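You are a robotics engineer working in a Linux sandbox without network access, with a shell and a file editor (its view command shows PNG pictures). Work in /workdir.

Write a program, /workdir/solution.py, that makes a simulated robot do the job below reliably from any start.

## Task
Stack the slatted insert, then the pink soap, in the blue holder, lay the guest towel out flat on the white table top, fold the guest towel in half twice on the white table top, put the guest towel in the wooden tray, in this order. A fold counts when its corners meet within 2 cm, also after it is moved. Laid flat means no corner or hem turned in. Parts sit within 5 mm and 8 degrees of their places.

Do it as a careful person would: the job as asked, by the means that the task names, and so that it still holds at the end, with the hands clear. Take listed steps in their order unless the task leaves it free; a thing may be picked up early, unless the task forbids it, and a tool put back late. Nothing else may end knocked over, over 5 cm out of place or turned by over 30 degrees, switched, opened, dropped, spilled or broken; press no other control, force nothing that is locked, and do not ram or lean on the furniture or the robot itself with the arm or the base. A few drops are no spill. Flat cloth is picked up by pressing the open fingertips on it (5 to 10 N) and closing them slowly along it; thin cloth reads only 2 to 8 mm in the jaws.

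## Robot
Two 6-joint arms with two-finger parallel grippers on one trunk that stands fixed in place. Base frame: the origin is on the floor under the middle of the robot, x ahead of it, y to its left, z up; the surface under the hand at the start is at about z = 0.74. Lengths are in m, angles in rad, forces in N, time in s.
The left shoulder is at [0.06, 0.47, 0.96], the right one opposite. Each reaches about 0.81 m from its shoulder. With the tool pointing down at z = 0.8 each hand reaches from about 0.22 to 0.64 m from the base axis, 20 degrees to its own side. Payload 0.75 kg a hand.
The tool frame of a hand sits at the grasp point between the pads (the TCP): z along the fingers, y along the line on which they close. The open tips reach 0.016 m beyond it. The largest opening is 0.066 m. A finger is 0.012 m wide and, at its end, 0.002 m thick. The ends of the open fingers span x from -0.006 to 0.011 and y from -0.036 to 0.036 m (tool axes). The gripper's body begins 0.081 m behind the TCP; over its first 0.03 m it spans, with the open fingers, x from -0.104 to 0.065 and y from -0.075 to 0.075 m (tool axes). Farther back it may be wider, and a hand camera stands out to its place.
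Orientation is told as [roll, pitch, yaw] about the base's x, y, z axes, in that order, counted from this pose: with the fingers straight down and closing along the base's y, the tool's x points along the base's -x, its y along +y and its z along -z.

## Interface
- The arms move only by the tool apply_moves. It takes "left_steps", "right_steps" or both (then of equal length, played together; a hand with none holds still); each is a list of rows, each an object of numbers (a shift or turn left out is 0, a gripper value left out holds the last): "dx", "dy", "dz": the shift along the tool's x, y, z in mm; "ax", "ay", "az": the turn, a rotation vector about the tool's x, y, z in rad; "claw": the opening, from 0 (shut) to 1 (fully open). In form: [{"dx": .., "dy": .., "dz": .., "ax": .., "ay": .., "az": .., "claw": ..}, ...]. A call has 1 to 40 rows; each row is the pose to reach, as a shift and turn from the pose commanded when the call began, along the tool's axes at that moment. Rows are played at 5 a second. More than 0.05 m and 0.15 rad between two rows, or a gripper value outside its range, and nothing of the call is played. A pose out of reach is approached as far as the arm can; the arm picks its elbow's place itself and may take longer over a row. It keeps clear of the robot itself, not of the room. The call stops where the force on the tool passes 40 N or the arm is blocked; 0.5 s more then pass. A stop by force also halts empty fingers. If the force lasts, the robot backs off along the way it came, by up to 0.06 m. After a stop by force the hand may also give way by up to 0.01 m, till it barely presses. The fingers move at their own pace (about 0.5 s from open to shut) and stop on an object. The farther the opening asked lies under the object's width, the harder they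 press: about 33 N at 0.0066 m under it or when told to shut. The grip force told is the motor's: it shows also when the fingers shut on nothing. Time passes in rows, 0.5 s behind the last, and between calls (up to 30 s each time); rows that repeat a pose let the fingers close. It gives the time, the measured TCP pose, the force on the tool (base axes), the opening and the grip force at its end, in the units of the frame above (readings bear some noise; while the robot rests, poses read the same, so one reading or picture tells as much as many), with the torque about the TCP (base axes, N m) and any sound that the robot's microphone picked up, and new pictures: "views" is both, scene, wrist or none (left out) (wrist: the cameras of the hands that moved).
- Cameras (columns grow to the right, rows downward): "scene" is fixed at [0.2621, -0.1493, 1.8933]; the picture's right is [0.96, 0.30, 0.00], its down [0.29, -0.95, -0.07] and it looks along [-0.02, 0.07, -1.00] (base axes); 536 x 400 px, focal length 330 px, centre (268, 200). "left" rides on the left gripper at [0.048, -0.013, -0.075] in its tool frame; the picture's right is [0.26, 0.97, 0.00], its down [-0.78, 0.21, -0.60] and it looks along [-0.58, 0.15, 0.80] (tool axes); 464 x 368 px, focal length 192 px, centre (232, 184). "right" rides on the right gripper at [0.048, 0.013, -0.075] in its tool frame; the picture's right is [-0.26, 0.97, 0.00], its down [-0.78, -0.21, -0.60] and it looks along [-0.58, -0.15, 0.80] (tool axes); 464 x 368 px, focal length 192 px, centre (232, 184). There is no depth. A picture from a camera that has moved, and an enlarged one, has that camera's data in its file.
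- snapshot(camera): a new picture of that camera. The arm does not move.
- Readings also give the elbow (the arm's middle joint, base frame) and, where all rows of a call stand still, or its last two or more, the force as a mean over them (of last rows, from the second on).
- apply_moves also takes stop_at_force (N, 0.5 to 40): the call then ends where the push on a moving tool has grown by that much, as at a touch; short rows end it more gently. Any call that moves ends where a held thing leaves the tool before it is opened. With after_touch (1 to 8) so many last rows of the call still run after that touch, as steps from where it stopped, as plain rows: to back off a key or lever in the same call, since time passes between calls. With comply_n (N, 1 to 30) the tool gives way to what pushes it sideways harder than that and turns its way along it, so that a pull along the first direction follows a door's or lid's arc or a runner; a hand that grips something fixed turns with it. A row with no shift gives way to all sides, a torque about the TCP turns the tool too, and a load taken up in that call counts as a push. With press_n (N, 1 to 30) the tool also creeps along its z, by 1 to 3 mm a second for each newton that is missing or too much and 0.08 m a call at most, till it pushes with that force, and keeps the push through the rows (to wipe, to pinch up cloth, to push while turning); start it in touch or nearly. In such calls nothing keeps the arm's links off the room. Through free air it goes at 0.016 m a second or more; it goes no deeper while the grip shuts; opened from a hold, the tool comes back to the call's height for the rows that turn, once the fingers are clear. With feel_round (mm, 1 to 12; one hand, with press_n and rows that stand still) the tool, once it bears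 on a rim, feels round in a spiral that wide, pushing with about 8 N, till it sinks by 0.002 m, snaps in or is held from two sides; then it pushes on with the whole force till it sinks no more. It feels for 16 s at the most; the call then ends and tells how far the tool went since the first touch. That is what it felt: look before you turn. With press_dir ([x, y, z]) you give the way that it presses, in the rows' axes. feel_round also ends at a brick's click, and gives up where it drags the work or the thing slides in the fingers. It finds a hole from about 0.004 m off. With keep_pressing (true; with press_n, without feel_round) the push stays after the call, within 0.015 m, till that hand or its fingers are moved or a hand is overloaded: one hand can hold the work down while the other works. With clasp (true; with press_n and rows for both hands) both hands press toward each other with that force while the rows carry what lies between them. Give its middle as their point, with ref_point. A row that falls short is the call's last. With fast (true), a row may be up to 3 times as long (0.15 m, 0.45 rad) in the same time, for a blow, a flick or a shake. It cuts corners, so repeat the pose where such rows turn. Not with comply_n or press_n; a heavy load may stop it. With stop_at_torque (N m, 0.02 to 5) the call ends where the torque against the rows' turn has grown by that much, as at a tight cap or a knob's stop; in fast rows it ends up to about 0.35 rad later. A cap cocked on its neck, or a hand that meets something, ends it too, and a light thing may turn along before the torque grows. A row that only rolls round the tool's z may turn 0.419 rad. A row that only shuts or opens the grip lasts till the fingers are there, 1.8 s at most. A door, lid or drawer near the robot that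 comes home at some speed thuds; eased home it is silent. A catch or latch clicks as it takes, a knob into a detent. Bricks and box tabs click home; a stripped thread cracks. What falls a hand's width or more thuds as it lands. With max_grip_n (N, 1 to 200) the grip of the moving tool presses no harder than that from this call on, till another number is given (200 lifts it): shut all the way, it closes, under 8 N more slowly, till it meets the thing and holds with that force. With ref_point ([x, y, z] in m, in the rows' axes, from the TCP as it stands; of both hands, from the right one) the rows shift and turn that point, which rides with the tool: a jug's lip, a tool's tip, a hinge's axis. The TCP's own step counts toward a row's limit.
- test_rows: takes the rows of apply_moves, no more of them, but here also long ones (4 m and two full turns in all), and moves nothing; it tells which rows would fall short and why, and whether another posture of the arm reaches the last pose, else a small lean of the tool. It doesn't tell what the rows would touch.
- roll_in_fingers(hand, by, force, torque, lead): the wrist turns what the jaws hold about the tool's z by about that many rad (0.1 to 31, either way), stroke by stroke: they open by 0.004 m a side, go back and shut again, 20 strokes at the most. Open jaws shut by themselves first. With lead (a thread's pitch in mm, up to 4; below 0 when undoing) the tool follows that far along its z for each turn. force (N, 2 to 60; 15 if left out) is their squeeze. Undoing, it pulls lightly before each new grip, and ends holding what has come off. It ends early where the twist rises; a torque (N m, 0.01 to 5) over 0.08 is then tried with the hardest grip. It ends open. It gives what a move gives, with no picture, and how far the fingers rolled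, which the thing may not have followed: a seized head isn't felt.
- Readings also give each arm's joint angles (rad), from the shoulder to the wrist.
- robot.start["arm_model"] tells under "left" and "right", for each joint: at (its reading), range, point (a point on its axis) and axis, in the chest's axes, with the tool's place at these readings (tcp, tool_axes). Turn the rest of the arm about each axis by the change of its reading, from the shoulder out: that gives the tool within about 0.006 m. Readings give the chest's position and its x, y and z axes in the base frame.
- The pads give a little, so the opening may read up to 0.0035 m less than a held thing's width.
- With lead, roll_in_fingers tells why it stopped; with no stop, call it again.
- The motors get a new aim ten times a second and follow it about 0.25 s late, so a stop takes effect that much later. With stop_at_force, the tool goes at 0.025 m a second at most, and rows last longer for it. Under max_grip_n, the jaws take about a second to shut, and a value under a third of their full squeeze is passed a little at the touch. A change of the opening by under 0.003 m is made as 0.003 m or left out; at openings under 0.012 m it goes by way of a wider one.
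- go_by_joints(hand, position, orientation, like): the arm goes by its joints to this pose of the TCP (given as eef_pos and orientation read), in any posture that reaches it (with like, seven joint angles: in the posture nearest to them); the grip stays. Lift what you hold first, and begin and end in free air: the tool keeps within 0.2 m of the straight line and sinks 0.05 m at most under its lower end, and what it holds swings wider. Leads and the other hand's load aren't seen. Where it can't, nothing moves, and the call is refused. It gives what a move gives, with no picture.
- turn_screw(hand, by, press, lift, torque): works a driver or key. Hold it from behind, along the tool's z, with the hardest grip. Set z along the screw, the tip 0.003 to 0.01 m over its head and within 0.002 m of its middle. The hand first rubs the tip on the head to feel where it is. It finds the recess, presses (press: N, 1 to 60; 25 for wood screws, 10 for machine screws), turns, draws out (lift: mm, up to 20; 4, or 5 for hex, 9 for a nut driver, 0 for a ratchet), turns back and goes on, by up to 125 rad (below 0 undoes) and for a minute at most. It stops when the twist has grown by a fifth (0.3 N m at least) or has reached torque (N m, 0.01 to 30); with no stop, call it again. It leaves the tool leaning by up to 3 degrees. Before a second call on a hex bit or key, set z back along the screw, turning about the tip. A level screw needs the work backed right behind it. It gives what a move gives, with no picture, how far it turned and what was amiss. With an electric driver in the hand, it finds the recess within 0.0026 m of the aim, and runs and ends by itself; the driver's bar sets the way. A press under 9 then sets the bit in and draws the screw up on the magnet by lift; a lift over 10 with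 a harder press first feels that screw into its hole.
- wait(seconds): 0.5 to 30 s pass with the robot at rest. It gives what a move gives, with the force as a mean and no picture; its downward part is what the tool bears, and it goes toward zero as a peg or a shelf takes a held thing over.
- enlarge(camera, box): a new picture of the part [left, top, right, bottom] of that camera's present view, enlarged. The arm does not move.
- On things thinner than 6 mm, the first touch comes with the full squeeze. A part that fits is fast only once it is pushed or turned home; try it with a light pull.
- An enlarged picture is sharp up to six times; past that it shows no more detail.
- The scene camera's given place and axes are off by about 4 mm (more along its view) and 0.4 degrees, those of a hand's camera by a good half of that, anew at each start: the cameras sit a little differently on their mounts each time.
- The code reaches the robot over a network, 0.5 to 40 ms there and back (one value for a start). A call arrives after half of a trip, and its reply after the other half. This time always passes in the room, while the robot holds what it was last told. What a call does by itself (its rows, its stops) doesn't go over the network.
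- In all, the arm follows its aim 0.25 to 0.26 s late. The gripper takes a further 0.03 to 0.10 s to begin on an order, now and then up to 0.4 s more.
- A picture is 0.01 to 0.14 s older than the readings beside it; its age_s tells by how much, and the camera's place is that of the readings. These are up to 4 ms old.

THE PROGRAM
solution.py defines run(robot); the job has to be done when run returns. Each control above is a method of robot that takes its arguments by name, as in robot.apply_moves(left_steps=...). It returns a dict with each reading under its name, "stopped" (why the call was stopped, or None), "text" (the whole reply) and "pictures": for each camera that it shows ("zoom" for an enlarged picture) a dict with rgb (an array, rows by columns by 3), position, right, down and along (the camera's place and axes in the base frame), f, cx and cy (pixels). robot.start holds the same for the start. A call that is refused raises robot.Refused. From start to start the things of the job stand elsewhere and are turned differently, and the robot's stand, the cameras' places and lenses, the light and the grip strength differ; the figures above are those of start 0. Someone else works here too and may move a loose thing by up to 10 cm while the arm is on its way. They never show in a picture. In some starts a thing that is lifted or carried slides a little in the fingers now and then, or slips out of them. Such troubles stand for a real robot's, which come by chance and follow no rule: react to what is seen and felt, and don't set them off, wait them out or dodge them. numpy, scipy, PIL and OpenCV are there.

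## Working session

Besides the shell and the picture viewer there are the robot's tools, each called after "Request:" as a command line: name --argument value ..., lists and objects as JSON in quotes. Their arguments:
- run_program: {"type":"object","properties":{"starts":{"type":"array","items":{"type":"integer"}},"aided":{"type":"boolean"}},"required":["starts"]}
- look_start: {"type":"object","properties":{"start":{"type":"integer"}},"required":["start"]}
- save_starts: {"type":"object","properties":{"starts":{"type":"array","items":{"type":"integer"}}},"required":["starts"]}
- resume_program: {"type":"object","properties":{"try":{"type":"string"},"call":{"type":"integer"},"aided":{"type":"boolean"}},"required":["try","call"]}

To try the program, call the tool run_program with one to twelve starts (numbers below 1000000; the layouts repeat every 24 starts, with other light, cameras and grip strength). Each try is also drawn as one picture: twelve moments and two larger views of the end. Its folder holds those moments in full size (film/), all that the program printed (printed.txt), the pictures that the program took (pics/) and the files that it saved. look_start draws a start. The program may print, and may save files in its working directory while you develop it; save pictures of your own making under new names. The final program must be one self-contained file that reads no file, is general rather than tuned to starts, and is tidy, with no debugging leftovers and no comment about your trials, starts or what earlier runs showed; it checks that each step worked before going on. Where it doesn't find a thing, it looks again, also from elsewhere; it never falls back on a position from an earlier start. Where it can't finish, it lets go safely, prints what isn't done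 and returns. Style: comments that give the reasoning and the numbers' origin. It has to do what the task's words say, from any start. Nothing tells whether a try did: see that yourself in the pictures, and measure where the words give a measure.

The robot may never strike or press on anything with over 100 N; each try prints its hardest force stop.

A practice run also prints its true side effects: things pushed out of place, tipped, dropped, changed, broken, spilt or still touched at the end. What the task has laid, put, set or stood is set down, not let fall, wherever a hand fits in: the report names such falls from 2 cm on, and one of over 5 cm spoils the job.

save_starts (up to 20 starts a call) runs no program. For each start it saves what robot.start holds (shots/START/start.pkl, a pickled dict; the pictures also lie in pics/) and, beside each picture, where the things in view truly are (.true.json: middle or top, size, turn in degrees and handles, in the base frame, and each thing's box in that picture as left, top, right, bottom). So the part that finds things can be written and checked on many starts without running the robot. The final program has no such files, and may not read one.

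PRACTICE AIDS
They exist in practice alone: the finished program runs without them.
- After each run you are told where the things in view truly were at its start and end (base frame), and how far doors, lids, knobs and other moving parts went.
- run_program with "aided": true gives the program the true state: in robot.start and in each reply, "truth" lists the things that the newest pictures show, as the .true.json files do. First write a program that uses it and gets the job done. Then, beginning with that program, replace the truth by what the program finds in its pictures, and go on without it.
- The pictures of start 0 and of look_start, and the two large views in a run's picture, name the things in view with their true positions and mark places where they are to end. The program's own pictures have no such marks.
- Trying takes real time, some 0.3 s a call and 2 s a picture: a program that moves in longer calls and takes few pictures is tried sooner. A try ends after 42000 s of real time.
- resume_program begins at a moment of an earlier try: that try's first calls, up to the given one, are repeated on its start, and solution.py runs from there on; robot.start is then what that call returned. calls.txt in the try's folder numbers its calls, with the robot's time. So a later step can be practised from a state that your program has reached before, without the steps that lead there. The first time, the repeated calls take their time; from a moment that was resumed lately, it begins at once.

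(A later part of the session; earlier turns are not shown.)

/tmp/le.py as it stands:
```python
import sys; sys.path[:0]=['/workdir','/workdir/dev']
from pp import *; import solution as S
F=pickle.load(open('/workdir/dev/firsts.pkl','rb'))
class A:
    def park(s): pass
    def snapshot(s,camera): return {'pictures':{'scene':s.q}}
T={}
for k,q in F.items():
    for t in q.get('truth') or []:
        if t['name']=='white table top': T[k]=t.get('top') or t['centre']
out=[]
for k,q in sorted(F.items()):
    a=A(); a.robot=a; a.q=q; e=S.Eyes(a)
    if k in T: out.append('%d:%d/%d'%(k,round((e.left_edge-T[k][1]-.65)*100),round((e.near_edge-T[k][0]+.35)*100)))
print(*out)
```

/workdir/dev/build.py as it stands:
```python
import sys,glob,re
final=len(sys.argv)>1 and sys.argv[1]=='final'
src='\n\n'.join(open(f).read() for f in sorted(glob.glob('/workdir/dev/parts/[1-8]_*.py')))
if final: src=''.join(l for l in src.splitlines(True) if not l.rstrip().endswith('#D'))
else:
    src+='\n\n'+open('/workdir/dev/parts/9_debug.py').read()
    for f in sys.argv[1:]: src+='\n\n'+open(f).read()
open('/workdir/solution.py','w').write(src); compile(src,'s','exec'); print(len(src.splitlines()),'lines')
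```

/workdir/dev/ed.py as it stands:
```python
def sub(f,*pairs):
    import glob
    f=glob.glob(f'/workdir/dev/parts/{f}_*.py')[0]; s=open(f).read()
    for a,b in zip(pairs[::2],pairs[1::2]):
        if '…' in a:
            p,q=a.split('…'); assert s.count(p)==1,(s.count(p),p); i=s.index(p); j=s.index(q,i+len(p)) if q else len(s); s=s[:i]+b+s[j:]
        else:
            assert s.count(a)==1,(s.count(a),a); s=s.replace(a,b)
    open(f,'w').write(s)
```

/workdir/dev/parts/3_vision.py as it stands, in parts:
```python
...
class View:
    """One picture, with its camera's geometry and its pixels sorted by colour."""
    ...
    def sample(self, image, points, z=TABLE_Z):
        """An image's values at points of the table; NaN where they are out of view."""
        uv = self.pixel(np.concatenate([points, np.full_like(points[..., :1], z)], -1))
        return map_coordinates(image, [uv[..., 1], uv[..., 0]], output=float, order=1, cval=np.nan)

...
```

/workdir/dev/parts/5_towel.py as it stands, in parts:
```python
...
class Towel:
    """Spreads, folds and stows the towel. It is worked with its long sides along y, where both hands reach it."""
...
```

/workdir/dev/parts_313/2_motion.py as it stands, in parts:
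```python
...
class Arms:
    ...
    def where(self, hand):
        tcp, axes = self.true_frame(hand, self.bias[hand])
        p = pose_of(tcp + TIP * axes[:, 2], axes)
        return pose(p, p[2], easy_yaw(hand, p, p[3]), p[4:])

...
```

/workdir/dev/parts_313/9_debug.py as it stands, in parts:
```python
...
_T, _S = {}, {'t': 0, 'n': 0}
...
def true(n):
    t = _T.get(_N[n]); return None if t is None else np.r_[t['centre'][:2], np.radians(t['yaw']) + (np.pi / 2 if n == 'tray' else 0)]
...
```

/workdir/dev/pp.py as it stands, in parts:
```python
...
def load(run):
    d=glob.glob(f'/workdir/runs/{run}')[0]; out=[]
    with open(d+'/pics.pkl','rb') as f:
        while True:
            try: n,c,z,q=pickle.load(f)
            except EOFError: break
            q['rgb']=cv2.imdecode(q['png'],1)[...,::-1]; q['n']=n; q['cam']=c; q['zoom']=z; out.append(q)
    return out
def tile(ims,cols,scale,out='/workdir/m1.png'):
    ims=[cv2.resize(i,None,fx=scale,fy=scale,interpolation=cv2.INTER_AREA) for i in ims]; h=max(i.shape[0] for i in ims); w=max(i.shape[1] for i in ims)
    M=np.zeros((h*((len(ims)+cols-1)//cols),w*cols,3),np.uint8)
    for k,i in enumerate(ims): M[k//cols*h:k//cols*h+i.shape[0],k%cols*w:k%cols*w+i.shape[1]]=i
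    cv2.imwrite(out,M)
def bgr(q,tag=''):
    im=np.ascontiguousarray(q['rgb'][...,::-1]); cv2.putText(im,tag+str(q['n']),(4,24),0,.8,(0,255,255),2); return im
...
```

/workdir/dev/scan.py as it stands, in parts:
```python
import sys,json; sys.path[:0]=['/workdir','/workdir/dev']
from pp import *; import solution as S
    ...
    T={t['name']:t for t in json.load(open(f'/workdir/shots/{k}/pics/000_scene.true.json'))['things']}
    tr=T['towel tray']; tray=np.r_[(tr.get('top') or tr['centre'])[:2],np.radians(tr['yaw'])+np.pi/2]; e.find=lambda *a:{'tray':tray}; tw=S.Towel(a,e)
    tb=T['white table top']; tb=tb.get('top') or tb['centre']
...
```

```bash
cd /workdir; python3 - <<'E'
import re
s=open('dev/scan.py').read()
s=s.replace("    tr=T['towel tray'];","    if 'towel tray' not in T or 'white table top' not in T or len(T)<7: print(k,'MISSING',set(ALL)-set(T))\n    T={**{t['name']:t for j in range(k%24,400,24) if os.path.exists(f'/workdir/shots/{j}') for t in json.load(open(f'/workdir/shots/{j}/pics/000_scene.true.json'))['things']},**T}\n    tr=T['towel tray'];").replace("import sys,json;","import sys,json,os; ALL=['soap holder','slatted insert','guest soap','guest towel','white table top','towel tray','wooden tray'];")
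open('dev/scan.py','w').write(s)
E
python3 dev/scan.py 300 400 2>&1 | grep -v "MISSING {'wooden tray'}"
```

```text
305 MISSING {'towel tray'}
319 near0.19/0.17
322 left4
325 left22
327 right white[-0.15 -0.15  4.81]
334 left-11
341 left white[-0.14 -0.17  5.21]
353 berth:-9
357 left5
370 left-9 berth:-34
372 left18
```

```bash
cd /workdir; python3 - <<'E'
import sys; sys.path[:0]=['/workdir','/workdir/dev']
from pp import *; import solution as S
ims=[]
for k in (325,372,322,357,305,370):
    q=pickle.load(open(f'shots/{k}/start.pkl','rb'))['pictures']['scene']; q['n']=k; ims.append(bgr(q)); v=S.View(q)
    xs,ys=np.arange(.26,.85,.01),np.arange(.4,.9,.02); L=v.sample(v.light,np.dstack(np.meshgrid(xs,ys,indexing='ij')))
    print(k,np.ma.median(np.ma.masked_invalid(L),axis=0).filled(9).round(2))
tile(ims,3,.9)
E
```

```text
325 [-0.18 -0.18 -0.18 -0.18 -0.2  -0.26 -0.29 -0.29 -0.78 -0.26 -0.24 -0.81 -1.04 -1.05 -0.88 -0.77 -0.63 -0.54 -0.48 -0.42 -0.39 -0.38 -0.37 -0.36  9.  ]
372 [-0.29 -0.27 -0.26 -0.25 -0.25 -0.27 -0.72 -1.17 -1.1  -1.24 -1.19 -1.17 -1.21 -1.25 -1.27 -1.27 -1.24 -1.24  9.    9.    9.    9.    9.    9.    9.  ]
322 [-0.29 -0.28 -0.25 -0.22 -0.2  -0.19 -0.18 -0.17 -0.16 -0.17 -0.2  -0.52 -1.12 -1.18 -1.16 -1.1   9.    9.    9.    9.    9.    9.    9.    9.    9.  ]
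357 [-0.16 -0.15 -0.14 -0.16 -0.18 -0.19 -0.16 -0.09 -0.14 -0.25 -0.45 -0.74 -0.66 -0.69 -1.16 -1.16 -1.18 -1.2   9.    9.    9.    9.    9.    9.    9.  ]
305 [-0.18 -0.21 -0.46 -0.25 -0.26 -0.28 -0.29 -0.29 -0.28 -0.26 -0.25 -0.24 -0.26 -0.29 -0.9  -1.21 -1.21 -1.18 -0.7  -0.59 -0.53 -0.51 -0.45 -0.45 -0.45]
370 [-0.17 -0.59 -0.74 -0.53 -0.43 -1.07 -1.17 -1.13 -1.21 -1.19 -1.22 -1.22  9.    9.    9.    9.    9.    9.    9.    9.    9.    9.    9.    9.    9.  ]
```

View /workdir/m1.png

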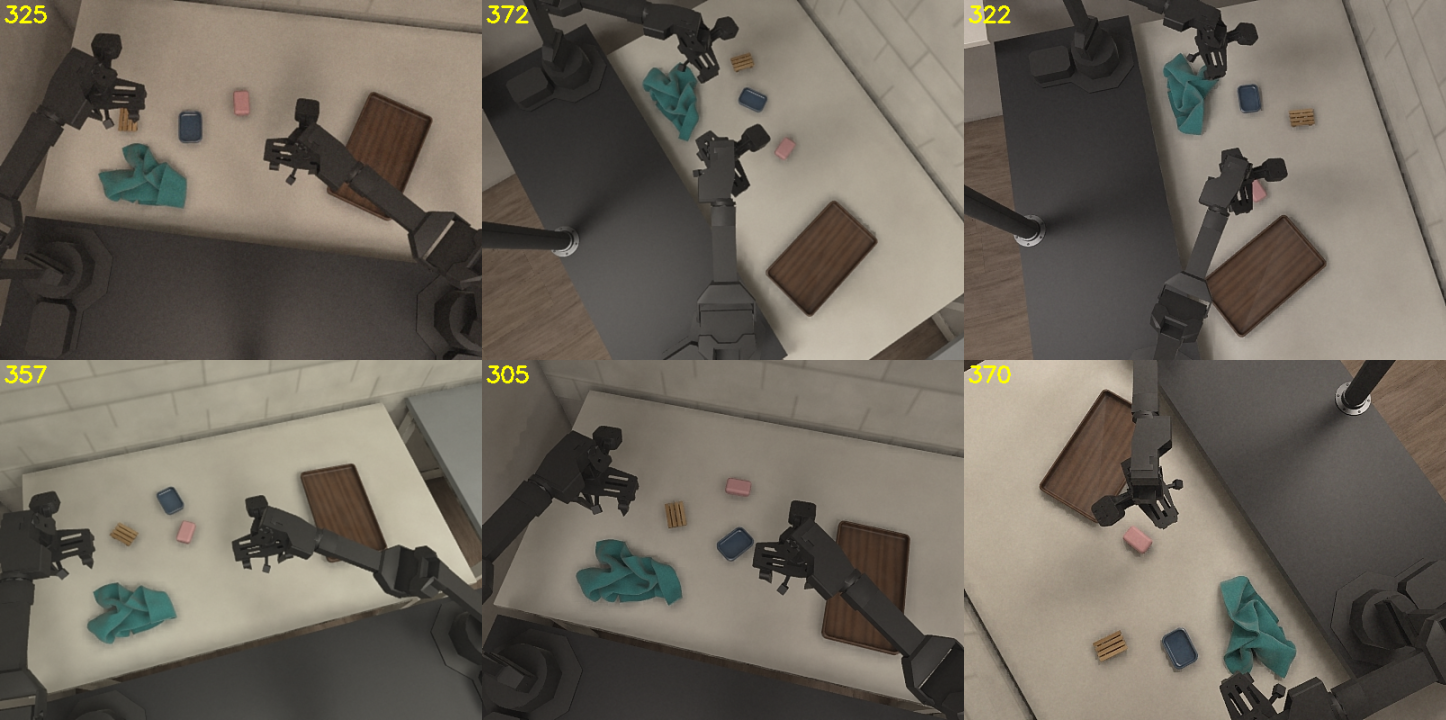

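```bash
cd /workdir/dev; python3 - <<'E'
from ed import sub
sub(3,"        drops = np.ma.masked_invalid(light[xs > 0.25, :-2] - light[xs > 0.25, 2:])\n",
"        drops = np.ma.masked_invalid(np.where(light > -0.55, light, np.nan)[xs > 0.25, :-2] - light[xs > 0.25, 2:])\n")
E
cat > x32.py <<'E'
import os, time as _time
class Cap(BaseException): pass
_run, _log, _tray = run, log, Towel.spread_in_tray
def log(*a):
    _log(*a)
    if _time.time() - _S['t0'] > 2900: raise Cap
def run(robot):
    _S.update(t0=_time.time())
    Towel.spread_in_tray = lambda s, c: _tray(s, c) + (_time.time() - _S['t0'] < 1300 and _S['objs'][2].nook is None)
    try: _run(robot)
    except Cap: print('cap')
E
cd ..; python3 dev/build.py; python3 /tmp/le.py | tr ' ' '\n' | cut -d/ -f1 | grep -v ":-[12]$\|:0$" | tr '\n' ' '; python3 dev/scan.py 300 400 | grep left; python3 dev/build.py dev/x32.py
```

```text
1672 lines
9:-3 15:1 52:-5 70:-8 174:-3 181:-3 182:1 302 left19
309 left16
326 left5
333 left19
334 left-11
341 left white[-0.14 -0.17  5.21]
346 left9
370 left-10 berth:-34
371 left6
382 left11
1685 lines
```

```bash
cd /workdir/dev; python3 - <<'E'
from ed import sub
sub(3,"np.where(light > -0.55, light, np.nan)[xs > 0.25, :-2]","light[xs > 0.25, :-2]")
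E
cd ..; python3 dev/build.py dev/x32.py
```

```text
1685 lines
```

Request:
run_program --starts '[215,353,370,201,327,341,24,218,220,222,224,227]' --aided true

```text
start 215: the program ran to its end; ended at 941 s after 701 calls; force stops 0; side effects: none; picture: runs/319_start215/film.png
truly, at the start (base frame, m): soap holder middle [0.467, 0.173, 0.748], turned -134.0 degrees; slatted insert middle [0.377, 0.294, 0.748], turned 146.0 degrees; guest soap middle [0.599, -0.081, 0.753], turned -37.0 degrees; guest towel middle [0.252, 0.125, 0.759], its own corners [[0.283, 0.209, 0.743], [0.196, 0.118, 0.743], [0.242, -0.002, 0.743], [0.366, 0.196, 0.743]], 32% lying open; white table top top [0.47, -0.17, 0.74], turned -90.0 degrees; towel tray top [0.408, -0.452, 0.746], turned -92.0 degrees; wooden tray middle [0.408, -0.452, 0.751], turned -92.0 degrees
truly, at the end (base frame, m): soap holder middle [0.457, 0.176, 0.748], turned -144.0 degrees; slatted insert middle [0.459, 0.175, 0.754], turned -145.0 degrees; guest soap middle [0.461, 0.177, 0.776], turned 35.0 degrees; guest towel middle [0.412, -0.447, 0.758], its own corners [[0.508, -0.386, 0.769], [0.501, -0.381, 0.749], [0.51, -0.392, 0.756], [0.511, -0.386, 0.763]], 27% lying open; white table top top [0.47, -0.17, 0.74], turned -90.0 degrees; towel tray top [0.408, -0.452, 0.746], turned -92.0 degrees
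t889 insert [1, 17] z0.754 soap [3, 17] z0.776
t937 insert [2, 17] z0.754 soap [4, 17] z0.776
Done.

start 353: the program ran to its end; ended at 1495 s after 984 calls; force stops 0; side effects: none; picture: runs/319_start353/film.png
truly, at the start (base frame, m): soap holder middle [0.505, 0.113, 0.748], turned 142.0 degrees; slatted insert middle [0.553, 0.29, 0.748], turned -156.0 degrees; guest soap middle [0.676, 0.141, 0.753], turned 91.0 degrees; guest towel middle [0.349, 0.366, 0.76], its own corners [[0.339, 0.466, 0.743], [0.307, 0.335, 0.743], [0.301, 0.24, 0.758], [0.431, 0.479, 0.743]], 29% lying open; white table top top [0.57, 0.03, 0.74], turned -90.0 degrees; towel tray top [0.469, -0.241, 0.746], turned -91.0 degrees; wooden tray middle [0.469, -0.241, 0.751], turned -91.0 degrees
truly, at the end (base frame, m): soap holder middle [0.593, 0.412, 0.748], turned 121.0 degrees; slatted insert middle [0.593, 0.411, 0.754], turned 120.0 degrees; guest soap middle [0.594, 0.415, 0.776], turned 120.0 degrees; guest towel middle [0.352, 0.21, 0.75], its own corners [[0.262, 0.035, 0.745], [0.345, 0.261, 0.743], [0.394, 0.447, 0.744], [0.378, 0.094, 0.763]], 46% lying open; white table top top [0.57, 0.03, 0.74], turned -90.0 degrees; towel tray top [0.469, -0.241, 0.746], turned -91.0 degrees; wooden tray middle [0.469, -0.241, 0.751], turned -91.0 degrees
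cap

start 370: the program ran to its end; ended at 828 s after 636 calls; force stops 0; side effects: none; picture: runs/319_start370/film.png
truly, at the start (base frame, m): soap holder middle [0.489, 0.285, 0.748], turned -95.0 degrees; slatted insert middle [0.632, 0.187, 0.748], turned -7.0 degrees; guest soap middle [0.435, -0.005, 0.753], turned 109.0 degrees; guest towel middle [0.308, 0.351, 0.761], its own corners [[0.324, 0.444, 0.743], [0.26, 0.33, 0.743], [0.316, 0.203, 0.743], [0.397, 0.438, 0.743]], 28% lying open; white table top top [0.52, -0.02, 0.74], turned -90.0 degrees; towel tray top [0.397, -0.25, 0.746], turned -64.0 degrees; wooden tray middle [0.397, -0.25, 0.751], turned -64.0 degrees
truly, at the end (base frame, m): soap holder middle [0.522, 0.277, 0.748], turned -98.0 degrees; slatted insert middle [0.521, 0.28, 0.754], turned 79.0 degrees; guest soap middle [0.522, 0.28, 0.776], turned 82.0 degrees; guest towel middle [0.404, -0.249, 0.759], its own corners [[0.456, -0.153, 0.77], [0.457, -0.143, 0.749], [0.464, -0.153, 0.755], [0.472, -0.153, 0.762]], 27% lying open; white table top top [0.52, -0.02, 0.74], turned -90.0 degrees; towel tray top [0.397, -0.25, 0.746], turned -64.0 degrees; wooden tray middle [0.397, -0.25, 0.751], turned -64.0 degrees
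t772 insert [4, 35] z0.754 soap [2, 17] z0.776
t824 insert [3, 52] z0.754 soap [3, 0] z0.776
Done.

start 201: the program ran to its end; ended at 1030 s after 735 calls; force stops 0; side effects: none; picture: runs/319_start201/film.png
truly, at the start (base frame, m): soap holder middle [0.679, 0.233, 0.748], turned 64.0 degrees; slatted insert middle [0.6, 0.363, 0.748], turned 54.0 degrees; guest soap middle [0.387, 0.231, 0.753], turned 150.0 degrees; guest towel middle [0.35, 0.427, 0.762], its own corners [[0.361, 0.525, 0.743], [0.303, 0.405, 0.743], [0.282, 0.377, 0.763], [0.445, 0.513, 0.743]], 26% lying open; white table top top [0.52, 0.08, 0.74], turned -90.0 degrees; towel tray top [0.44, -0.329, 0.746], turned -110.0 degrees; wooden tray middle [0.44, -0.329, 0.751], turned -110.0 degrees
truly, at the end (base frame, m): soap holder middle [0.673, 0.236, 0.748], turned 64.0 degrees; slatted insert middle [0.674, 0.238, 0.754], turned 65.0 degrees; guest soap middle [0.675, 0.236, 0.776], turned -116.0 degrees; guest towel middle [0.439, -0.333, 0.759], its own corners [[0.549, -0.314, 0.757], [0.553, -0.313, 0.763], [0.548, -0.304, 0.773], [0.546, -0.297, 0.75]], 27% lying open; white table top top [0.52, 0.08, 0.74], turned -90.0 degrees; towel tray top [0.44, -0.329, 0.746], turned -110.0 degrees; wooden tray middle [0.44, -0.329, 0.751], turned -110.0 degrees
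t993 insert [1, 0] z0.754 soap [1, 0] z0.776
t1027 insert [2, 17] z0.754 soap [2, 0] z0.776
Done.

start 327: the program ran to its end; ended at 735 s after 506 calls; force stops 0; side effects: none; picture: runs/319_start327/film.png
truly, at the start (base frame, m): soap holder middle [0.584, 0.303, 0.748], turned 10.0 degrees; slatted insert middle [0.502, 0.54, 0.748], turned -108.0 degrees; guest soap middle [0.566, 0.062, 0.753], turned 141.0 degrees; guest towel middle [0.363, 0.311, 0.761], its own corners [[0.356, 0.411, 0.743], [0.321, 0.282, 0.743], [0.313, 0.253, 0.793], [0.448, 0.411, 0.743]], 26% lying open; white table top top [0.57, 0.03, 0.74], turned -90.0 degrees; towel tray top [0.497, -0.204, 0.746], turned -78.0 degrees; wooden tray middle [0.497, -0.204, 0.751], turned -78.0 degrees
truly, at the end (base frame, m): soap holder middle [0.588, 0.328, 0.748], turned 13.0 degrees; slatted insert middle [0.591, 0.325, 0.754], turned -167.0 degrees; guest soap middle [0.566, 0.062, 0.753], turned 141.0 degrees; guest towel middle [0.363, 0.311, 0.761], its own corners [[0.356, 0.411, 0.743], [0.321, 0.282, 0.743], [0.313, 0.253, 0.793], [0.448, 0.411, 0.743]], 26% lying open; white table top top [0.57, 0.03, 0.74], turned -90.0 degrees; towel tray top [0.497, -0.204, 0.746], turned -78.0 degrees
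t704 insert [7, 17] z0.754 soap [398, 1222] z0.753
t704 insert [7, 17] z0.754 soap [398, 1222] z0.753
Not done: the insert in the holder; the soap on the insert; the towel laid out, folded twice and in the tray

start 341: the program ran to its end; ended at 1402 s after 986 calls; force stops 0; side effects: none; picture: runs/319_start341/film.png
truly, at the start (base frame, m): soap holder middle [0.702, 0.304, 0.748], turned 30.0 degrees; slatted insert middle [0.549, 0.301, 0.748], turned -95.0 degrees; guest soap middle [0.593, 0.037, 0.753], turned -121.0 degrees; guest towel middle [0.312, 0.338, 0.758], its own corners [[0.318, 0.448, 0.743], [0.258, 0.33, 0.743], [0.284, 0.201, 0.743], [0.409, 0.437, 0.744]], 38% lying open; white table top top [0.52, -0.02, 0.74], turned -90.0 degrees; towel tray top [0.496, -0.392, 0.746], turned -65.0 degrees; wooden tray middle [0.496, -0.392, 0.751], turned -65.0 degrees
truly, at the end (base frame, m): soap holder middle [0.7, 0.316, 0.748], turned 34.0 degrees; slatted insert middle [0.7, 0.317, 0.754], turned -146.0 degrees; guest soap middle [0.703, 0.315, 0.776], turned -145.0 degrees; guest towel middle [0.492, -0.39, 0.758], its own corners [[0.542, -0.292, 0.768], [0.548, -0.293, 0.749], [0.551, -0.288, 0.758], [0.557, -0.294, 0.76]], 27% lying open; white table top top [0.52, -0.02, 0.74], turned -90.0 degrees; towel tray top [0.496, -0.392, 0.746], turned -65.0 degrees
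t1368 insert [1, 17] z0.754 soap [4, 17] z0.776
t1399 insert [1, 0] z0.754 soap [3, 17] z0.776
Done.

start 24: the program ran to its end; ended at 884 s after 664 calls; force stops 0; side effects: none; picture: runs/319_start24/film.png
truly, at the start (base frame, m): soap holder middle [0.478, 0.13, 0.748], turned -152.0 degrees; slatted insert middle [0.543, 0.296, 0.748], turned 73.0 degrees; guest soap middle [0.577, 0.018, 0.753], turned -148.0 degrees; guest towel middle [0.325, 0.183, 0.761], its own corners [[0.334, 0.283, 0.743], [0.277, 0.161, 0.743], [0.27, 0.124, 0.796], [0.417, 0.272, 0.743]], 27% lying open; white table top top [0.52, -0.12, 0.74], turned -90.0 degrees; towel tray top [0.375, -0.436, 0.746], turned -82.0 degrees
truly, at the end (base frame, m): soap holder middle [0.463, 0.13, 0.748], turned -152.0 degrees; slatted insert middle [0.464, 0.13, 0.754], turned 27.0 degrees; guest soap middle [0.466, 0.131, 0.776], turned -152.0 degrees; guest towel middle [0.379, -0.427, 0.758], its own corners [[0.466, -0.348, 0.759], [0.469, -0.354, 0.762], [0.459, -0.352, 0.767], [0.46, -0.351, 0.749]], 26% lying open; white table top top [0.52, -0.12, 0.74], turned -90.0 degrees; towel tray top [0.375, -0.436, 0.746], turned -82.0 degrees; wooden tray middle [0.375, -0.436, 0.751], turned -82.0 degrees
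t829 insert [1, 17] z0.754 soap [2, 0] z0.776
t881 insert [1, 17] z0.754 soap [3, 0] z0.776
Done.

start 218: the program ran to its end; ended at 1440 s after 984 calls; force stops 0; side effects: guest towel is still touched; picture: runs/319_start218/film.png
truly, at the start (base frame, m): soap holder middle [0.513, -0.071, 0.748], turned -22.0 degrees; slatted insert middle [0.435, 0.377, 0.748], turned 62.0 degrees; guest soap middle [0.695, 0.188, 0.753], turned 84.0 degrees; guest towel middle [0.274, 0.198, 0.761], its own corners [[0.251, 0.295, 0.743], [0.238, 0.162, 0.743], [0.233, 0.136, 0.788], [0.341, 0.313, 0.743]], 26% lying open; white table top top [0.52, -0.12, 0.74], turned -90.0 degrees; towel tray top [0.482, -0.442, 0.746], turned -84.0 degrees
truly, at the end (base frame, m): soap holder middle [0.578, 0.326, 0.748], turned -43.0 degrees; slatted insert middle [0.578, 0.325, 0.754], turned 136.0 degrees; guest soap middle [0.578, 0.326, 0.776], turned 137.0 degrees; guest towel middle [0.474, 0.009, 0.754], its own corners [[0.517, -0.226, 0.787], [0.365, 0.087, 0.751], [0.517, 0.236, 0.801], [0.336, -0.079, 0.743]], 44% lying open; white table top top [0.52, -0.12, 0.74], turned -90.0 degrees; towel tray top [0.482, -0.442, 0.746], turned -84.0 degrees; wooden tray middle [0.482, -0.442, 0.751], turned -84.0 degrees
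cap

start 220: the program ran to its end; ended at 1124 s after 786 calls; force stops 0; side effects: none; picture: runs/319_start220/film.png
truly, at the start (base frame, m): soap holder middle [0.519, 0.141, 0.748], turned -73.0 degrees; slatted insert middle [0.708, 0.279, 0.748], turned 140.0 degrees; guest soap middle [0.55, 0.005, 0.753], turned -128.0 degrees; guest towel middle [0.363, 0.311, 0.759], its own corners [[0.376, 0.399, 0.743], [0.316, 0.287, 0.743], [0.306, 0.182, 0.758], [0.45, 0.414, 0.743]], 29% lying open; white table top top [0.57, -0.07, 0.74], turned -90.0 degrees; towel tray top [0.48, -0.438, 0.746], turned -86.0 degrees
truly, at the end (base frame, m): soap holder middle [0.529, 0.142, 0.748], turned -71.0 degrees; slatted insert middle [0.527, 0.142, 0.754], turned 108.0 degrees; guest soap middle [0.528, 0.142, 0.776], turned -70.0 degrees; guest towel middle [0.48, -0.433, 0.758], its own corners [[0.565, -0.362, 0.768], [0.566, -0.366, 0.749], [0.574, -0.363, 0.755], [0.575, -0.359, 0.761]], 26% lying open; white table top top [0.57, -0.07, 0.74], turned -90.0 degrees; towel tray top [0.48, -0.438, 0.746], turned -86.0 degrees
t1088 insert [2, 17] z0.754 soap [0, 0] z0.776
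t1120 insert [2, 17] z0.754 soap [1, 17] z0.776
Done.

start 222: the program ran to its end; ended at 1455 s after 985 calls; force stops 0; side effects: guest towel is still touched; picture: runs/319_start222/film.png
truly, at the start (base frame, m): soap holder middle [0.526, 0.171, 0.748], turned 62.0 degrees; slatted insert middle [0.624, 0.336, 0.748], turned 39.0 degrees; guest soap middle [0.545, -0.054, 0.753], turned -126.0 degrees; guest towel middle [0.297, 0.215, 0.758], its own corners [[0.284, 0.311, 0.743], [0.249, 0.185, 0.743], [0.359, 0.044, 0.743], [0.371, 0.322, 0.743]], 34% lying open; white table top top [0.52, -0.12, 0.74], turned -90.0 degrees; towel tray top [0.433, -0.378, 0.746], turned -89.0 degrees; wooden tray middle [0.433, -0.378, 0.751], turned -89.0 degrees
truly, at the end (base frame, m): soap holder middle [0.58, 0.427, 0.748], turned 41.0 degrees; slatted insert middle [0.58, 0.429, 0.754], turned 40.0 degrees; guest soap middle [0.58, 0.428, 0.776], turned -139.0 degrees; guest towel middle [0.4, -0.004, 0.746], its own corners [[0.266, -0.201, 0.743], [0.273, 0.196, 0.75], [0.524, 0.175, 0.775], [0.525, -0.2, 0.762]], 93% lying open; white table top top [0.52, -0.12, 0.74], turned -90.0 degrees; wooden tray middle [0.433, -0.378, 0.751], turned -89.0 degrees
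cap

start 224: the program ran to its end; ended at 1446 s after 964 calls; force stops 0; side effects: guest towel is still touched; picture: runs/319_start224/film.png
truly, at the start (base frame, m): soap holder middle [0.545, 0.161, 0.748], turned -109.0 degrees; slatted insert middle [0.562, 0.308, 0.748], turned -36.0 degrees; guest soap middle [0.656, -0.129, 0.753], turned 147.0 degrees; guest towel middle [0.327, 0.184, 0.76], its own corners [[0.331, 0.287, 0.743], [0.28, 0.162, 0.743], [0.264, 0.058, 0.757], [0.417, 0.287, 0.743]], 29% lying open; white table top top [0.57, -0.17, 0.74], turned -90.0 degrees; towel tray top [0.561, -0.392, 0.746], turned -102.0 degrees
truly, at the end (base frame, m): soap holder middle [0.59, 0.379, 0.748], turned -130.0 degrees; slatted insert middle [0.589, 0.381, 0.754], turned 50.0 degrees; guest soap middle [0.589, 0.381, 0.776], turned -130.0 degrees; guest towel middle [0.32, 0.006, 0.748], its own corners [[0.272, 0.242, 0.779], [0.455, -0.081, 0.743], [0.238, -0.231, 0.747], [0.469, 0.082, 0.748]], 59% lying open; white table top top [0.57, -0.17, 0.74], turned -90.0 degrees; towel tray top [0.561, -0.392, 0.746], turned -102.0 degrees
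cap

start 227: the program ran to its end; ended at 1401 s after 963 calls; force stops 0; side effects: guest towel is still touched; picture: runs/319_start227/film.png
truly, at the start (base frame, m): soap holder middle [0.538, 0.247, 0.748], turned 157.0 degrees; slatted insert middle [0.515, 0.117, 0.748], turned -148.0 degrees; guest soap middle [0.501, -0.022, 0.753], turned -138.0 degrees; guest towel middle [0.282, 0.222, 0.76], its own corners [[0.294, 0.313, 0.743], [0.23, 0.199, 0.743], [0.308, 0.1, 0.743], [0.389, 0.308, 0.743]], 31% lying open; white table top top [0.52, -0.12, 0.74], turned -90.0 degrees; towel tray top [0.44, -0.353, 0.746], turned -70.0 degrees; wooden tray middle [0.44, -0.353, 0.751], turned -70.0 degrees
truly, at the end (base frame, m): soap holder middle [0.583, 0.373, 0.748], turned 147.0 degrees; slatted insert middle [0.585, 0.374, 0.754], turned 146.0 degrees; guest soap middle [0.581, 0.373, 0.776], turned 147.0 degrees; guest towel middle [0.327, 0.013, 0.75], its own corners [[0.456, -0.09, 0.747], [0.266, 0.249, 0.779], [0.469, 0.112, 0.743], [0.25, -0.214, 0.747]], 57% lying open; white table top top [0.52, -0.12, 0.74], turned -90.0 degrees; towel tray top [0.44, -0.353, 0.746], turned -70.0 degrees; wooden tray middle [0.44, -0.353, 0.751], turned -70.0 degrees
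cap
```

```bash
cd /workdir; python3 dev/sm.py 319 2>&1 | cut -c1-220 | head -120
```

```text
* 319s24 661/881 ch ci ci ss cs .D .D ..285:F1(-1,-7)(3,-7) .g59/74z785 .331:Q24 M23/28 REDO D .369:!towel is not where it was .D .D ...497:F1(4,-7)(10,-14) .g59/80z800 .543:Q8 M8/13 .562:Q8 n10.6 n9.3/-0.30 .600:Q10 .62
* 319s201 733/1027 sh ch ci 67:!row 4 (left hand): held thing left tool; com ci cs cs cs cs .D .D .D ...362:F1(-4,-6)(7,-12) .g55/112z780 .409:Q18 M18/22 REDO D .D .D ...582:F1(-10,-7)(16,-18) .g61/78z779 .631:Q9 M9/15 .
* 319s215 698/937 ch 20:!jaws did not close on holder ch 42:!row 5 (left hand): held thing left tool; com ch ci ci 125:!jaws did not close on insert ci ci ss cs .D 287:anch .D D ..382:F1(1,-8)(7,-10) .g59/89z783 .428:Q19
* 319s218 984/1440 sh ch ci ss cs .D .D .D ...282:F1(3,-1)(7,-13) .g49/81z783 .328:Q14 M13/18 REDO D .D .D ....500:F1(-3,-7)(8,-12) .g34/79z782 528:!pinch did not take cloth ..g25/100z781 564:!pinch did not take cloth ..
* 319s220 783/1120 ch si ci ci ss cs .D .D .D .D ..309:F1(-3,-7)(0,-10) .g51/78z780 .357:Q13 M13/18 .376:Q13 n8.9 n7.3/-0.29 .408:Q21 .426:Q21 T21 REDO .D .D .D .....632:F1(2,-7)(16,-17) .g67/83z783 .683:Q11 M12/11 .702:
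* 319s222 985/1455 ch ci ss cs .D .D ...242:F1(17,3)(10,-9) .g27/139z795 272:!pinch did not take cloth 277:anch 278:anch ..g22/84z785 308:!pinch did not take cloth ..g52/81z781 .367:Q33 M? REDO D .D .D .D ...572:F1(-4,-7
* 319s224 964/1446 ci ch ci ss cs .D ...240:F1(16,4)(8,-13) .g61/89z786 .294:Q19 M? REDO D .D .D ....467:F1(12,2)(0,-7) .g61/97z790 .518:Q19 M? REDO D .D .D .D .D ...719:F1(10,2)(2,-7) .g25/74z785 748:!pinch did not take
* 319s227 963/1401 ch ci ss cs cs cs .D .D ...298:F1(-6,-3)(3,-15) .g54/105z784 .351:Q10 M10/14 .370:Q10 .389:Q10 n10.5 n8.2/-0.28 .422:Q15 .439:Q13 T14 REDO .D .D .D .D .D ...640:F1(7,2)(9,-13) .g58/88z783 .686:Q21 M22/
* 319s327 503/732 ch ci ci 76:!jaws did not close on insert ci 90:!jaws did not close on insert ci 105:!jaws did not close on insert ci ci ci ci ci ci ci ci ci ci 261:!jaws did not close on insert ci 278:!jaws did not cl
* 319s341 984/1399 sh ch ci ci ci ss cs .D .D ...300:F1(3,2)(8,-11) .g42/81z785 .348:Q22 M22/26 REDO D .D .D .D .D .D .D ...620:F1(-3,-8)(9,-14) .g45/78z789 .670:Q17 M15/21 REDO D .D ....827:F1(6,-1)(8,-14) .g78/81z785 .
* 319s353 984/1495 ch ci ci ss cs .D .D ......D .D .D ..576:!pinch did not take cloth 582:anch ..611:F1(5,-3)(16,-15) .g54/94z792 .667:Q23 M? REDO D .D .D ..807:F1(-11,-6)(16,-19) .g48/72z781 .855:Q25 M24/28 REDO D .D .D
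* 319s370 633/824 ch si ci ci ci ss cs cs cs cs cs cs .D .D ..457:F1(3,0)(3,-10) .g43/95z781 .511:Q13 M13/17 .530:Q13 .547:Q13 n9.5 n8.1/-0.27 .580:Q16 .596:Q18 T17 push 627:anch | t824 insert [3,52] z0.754 soap [3,0] z0
```

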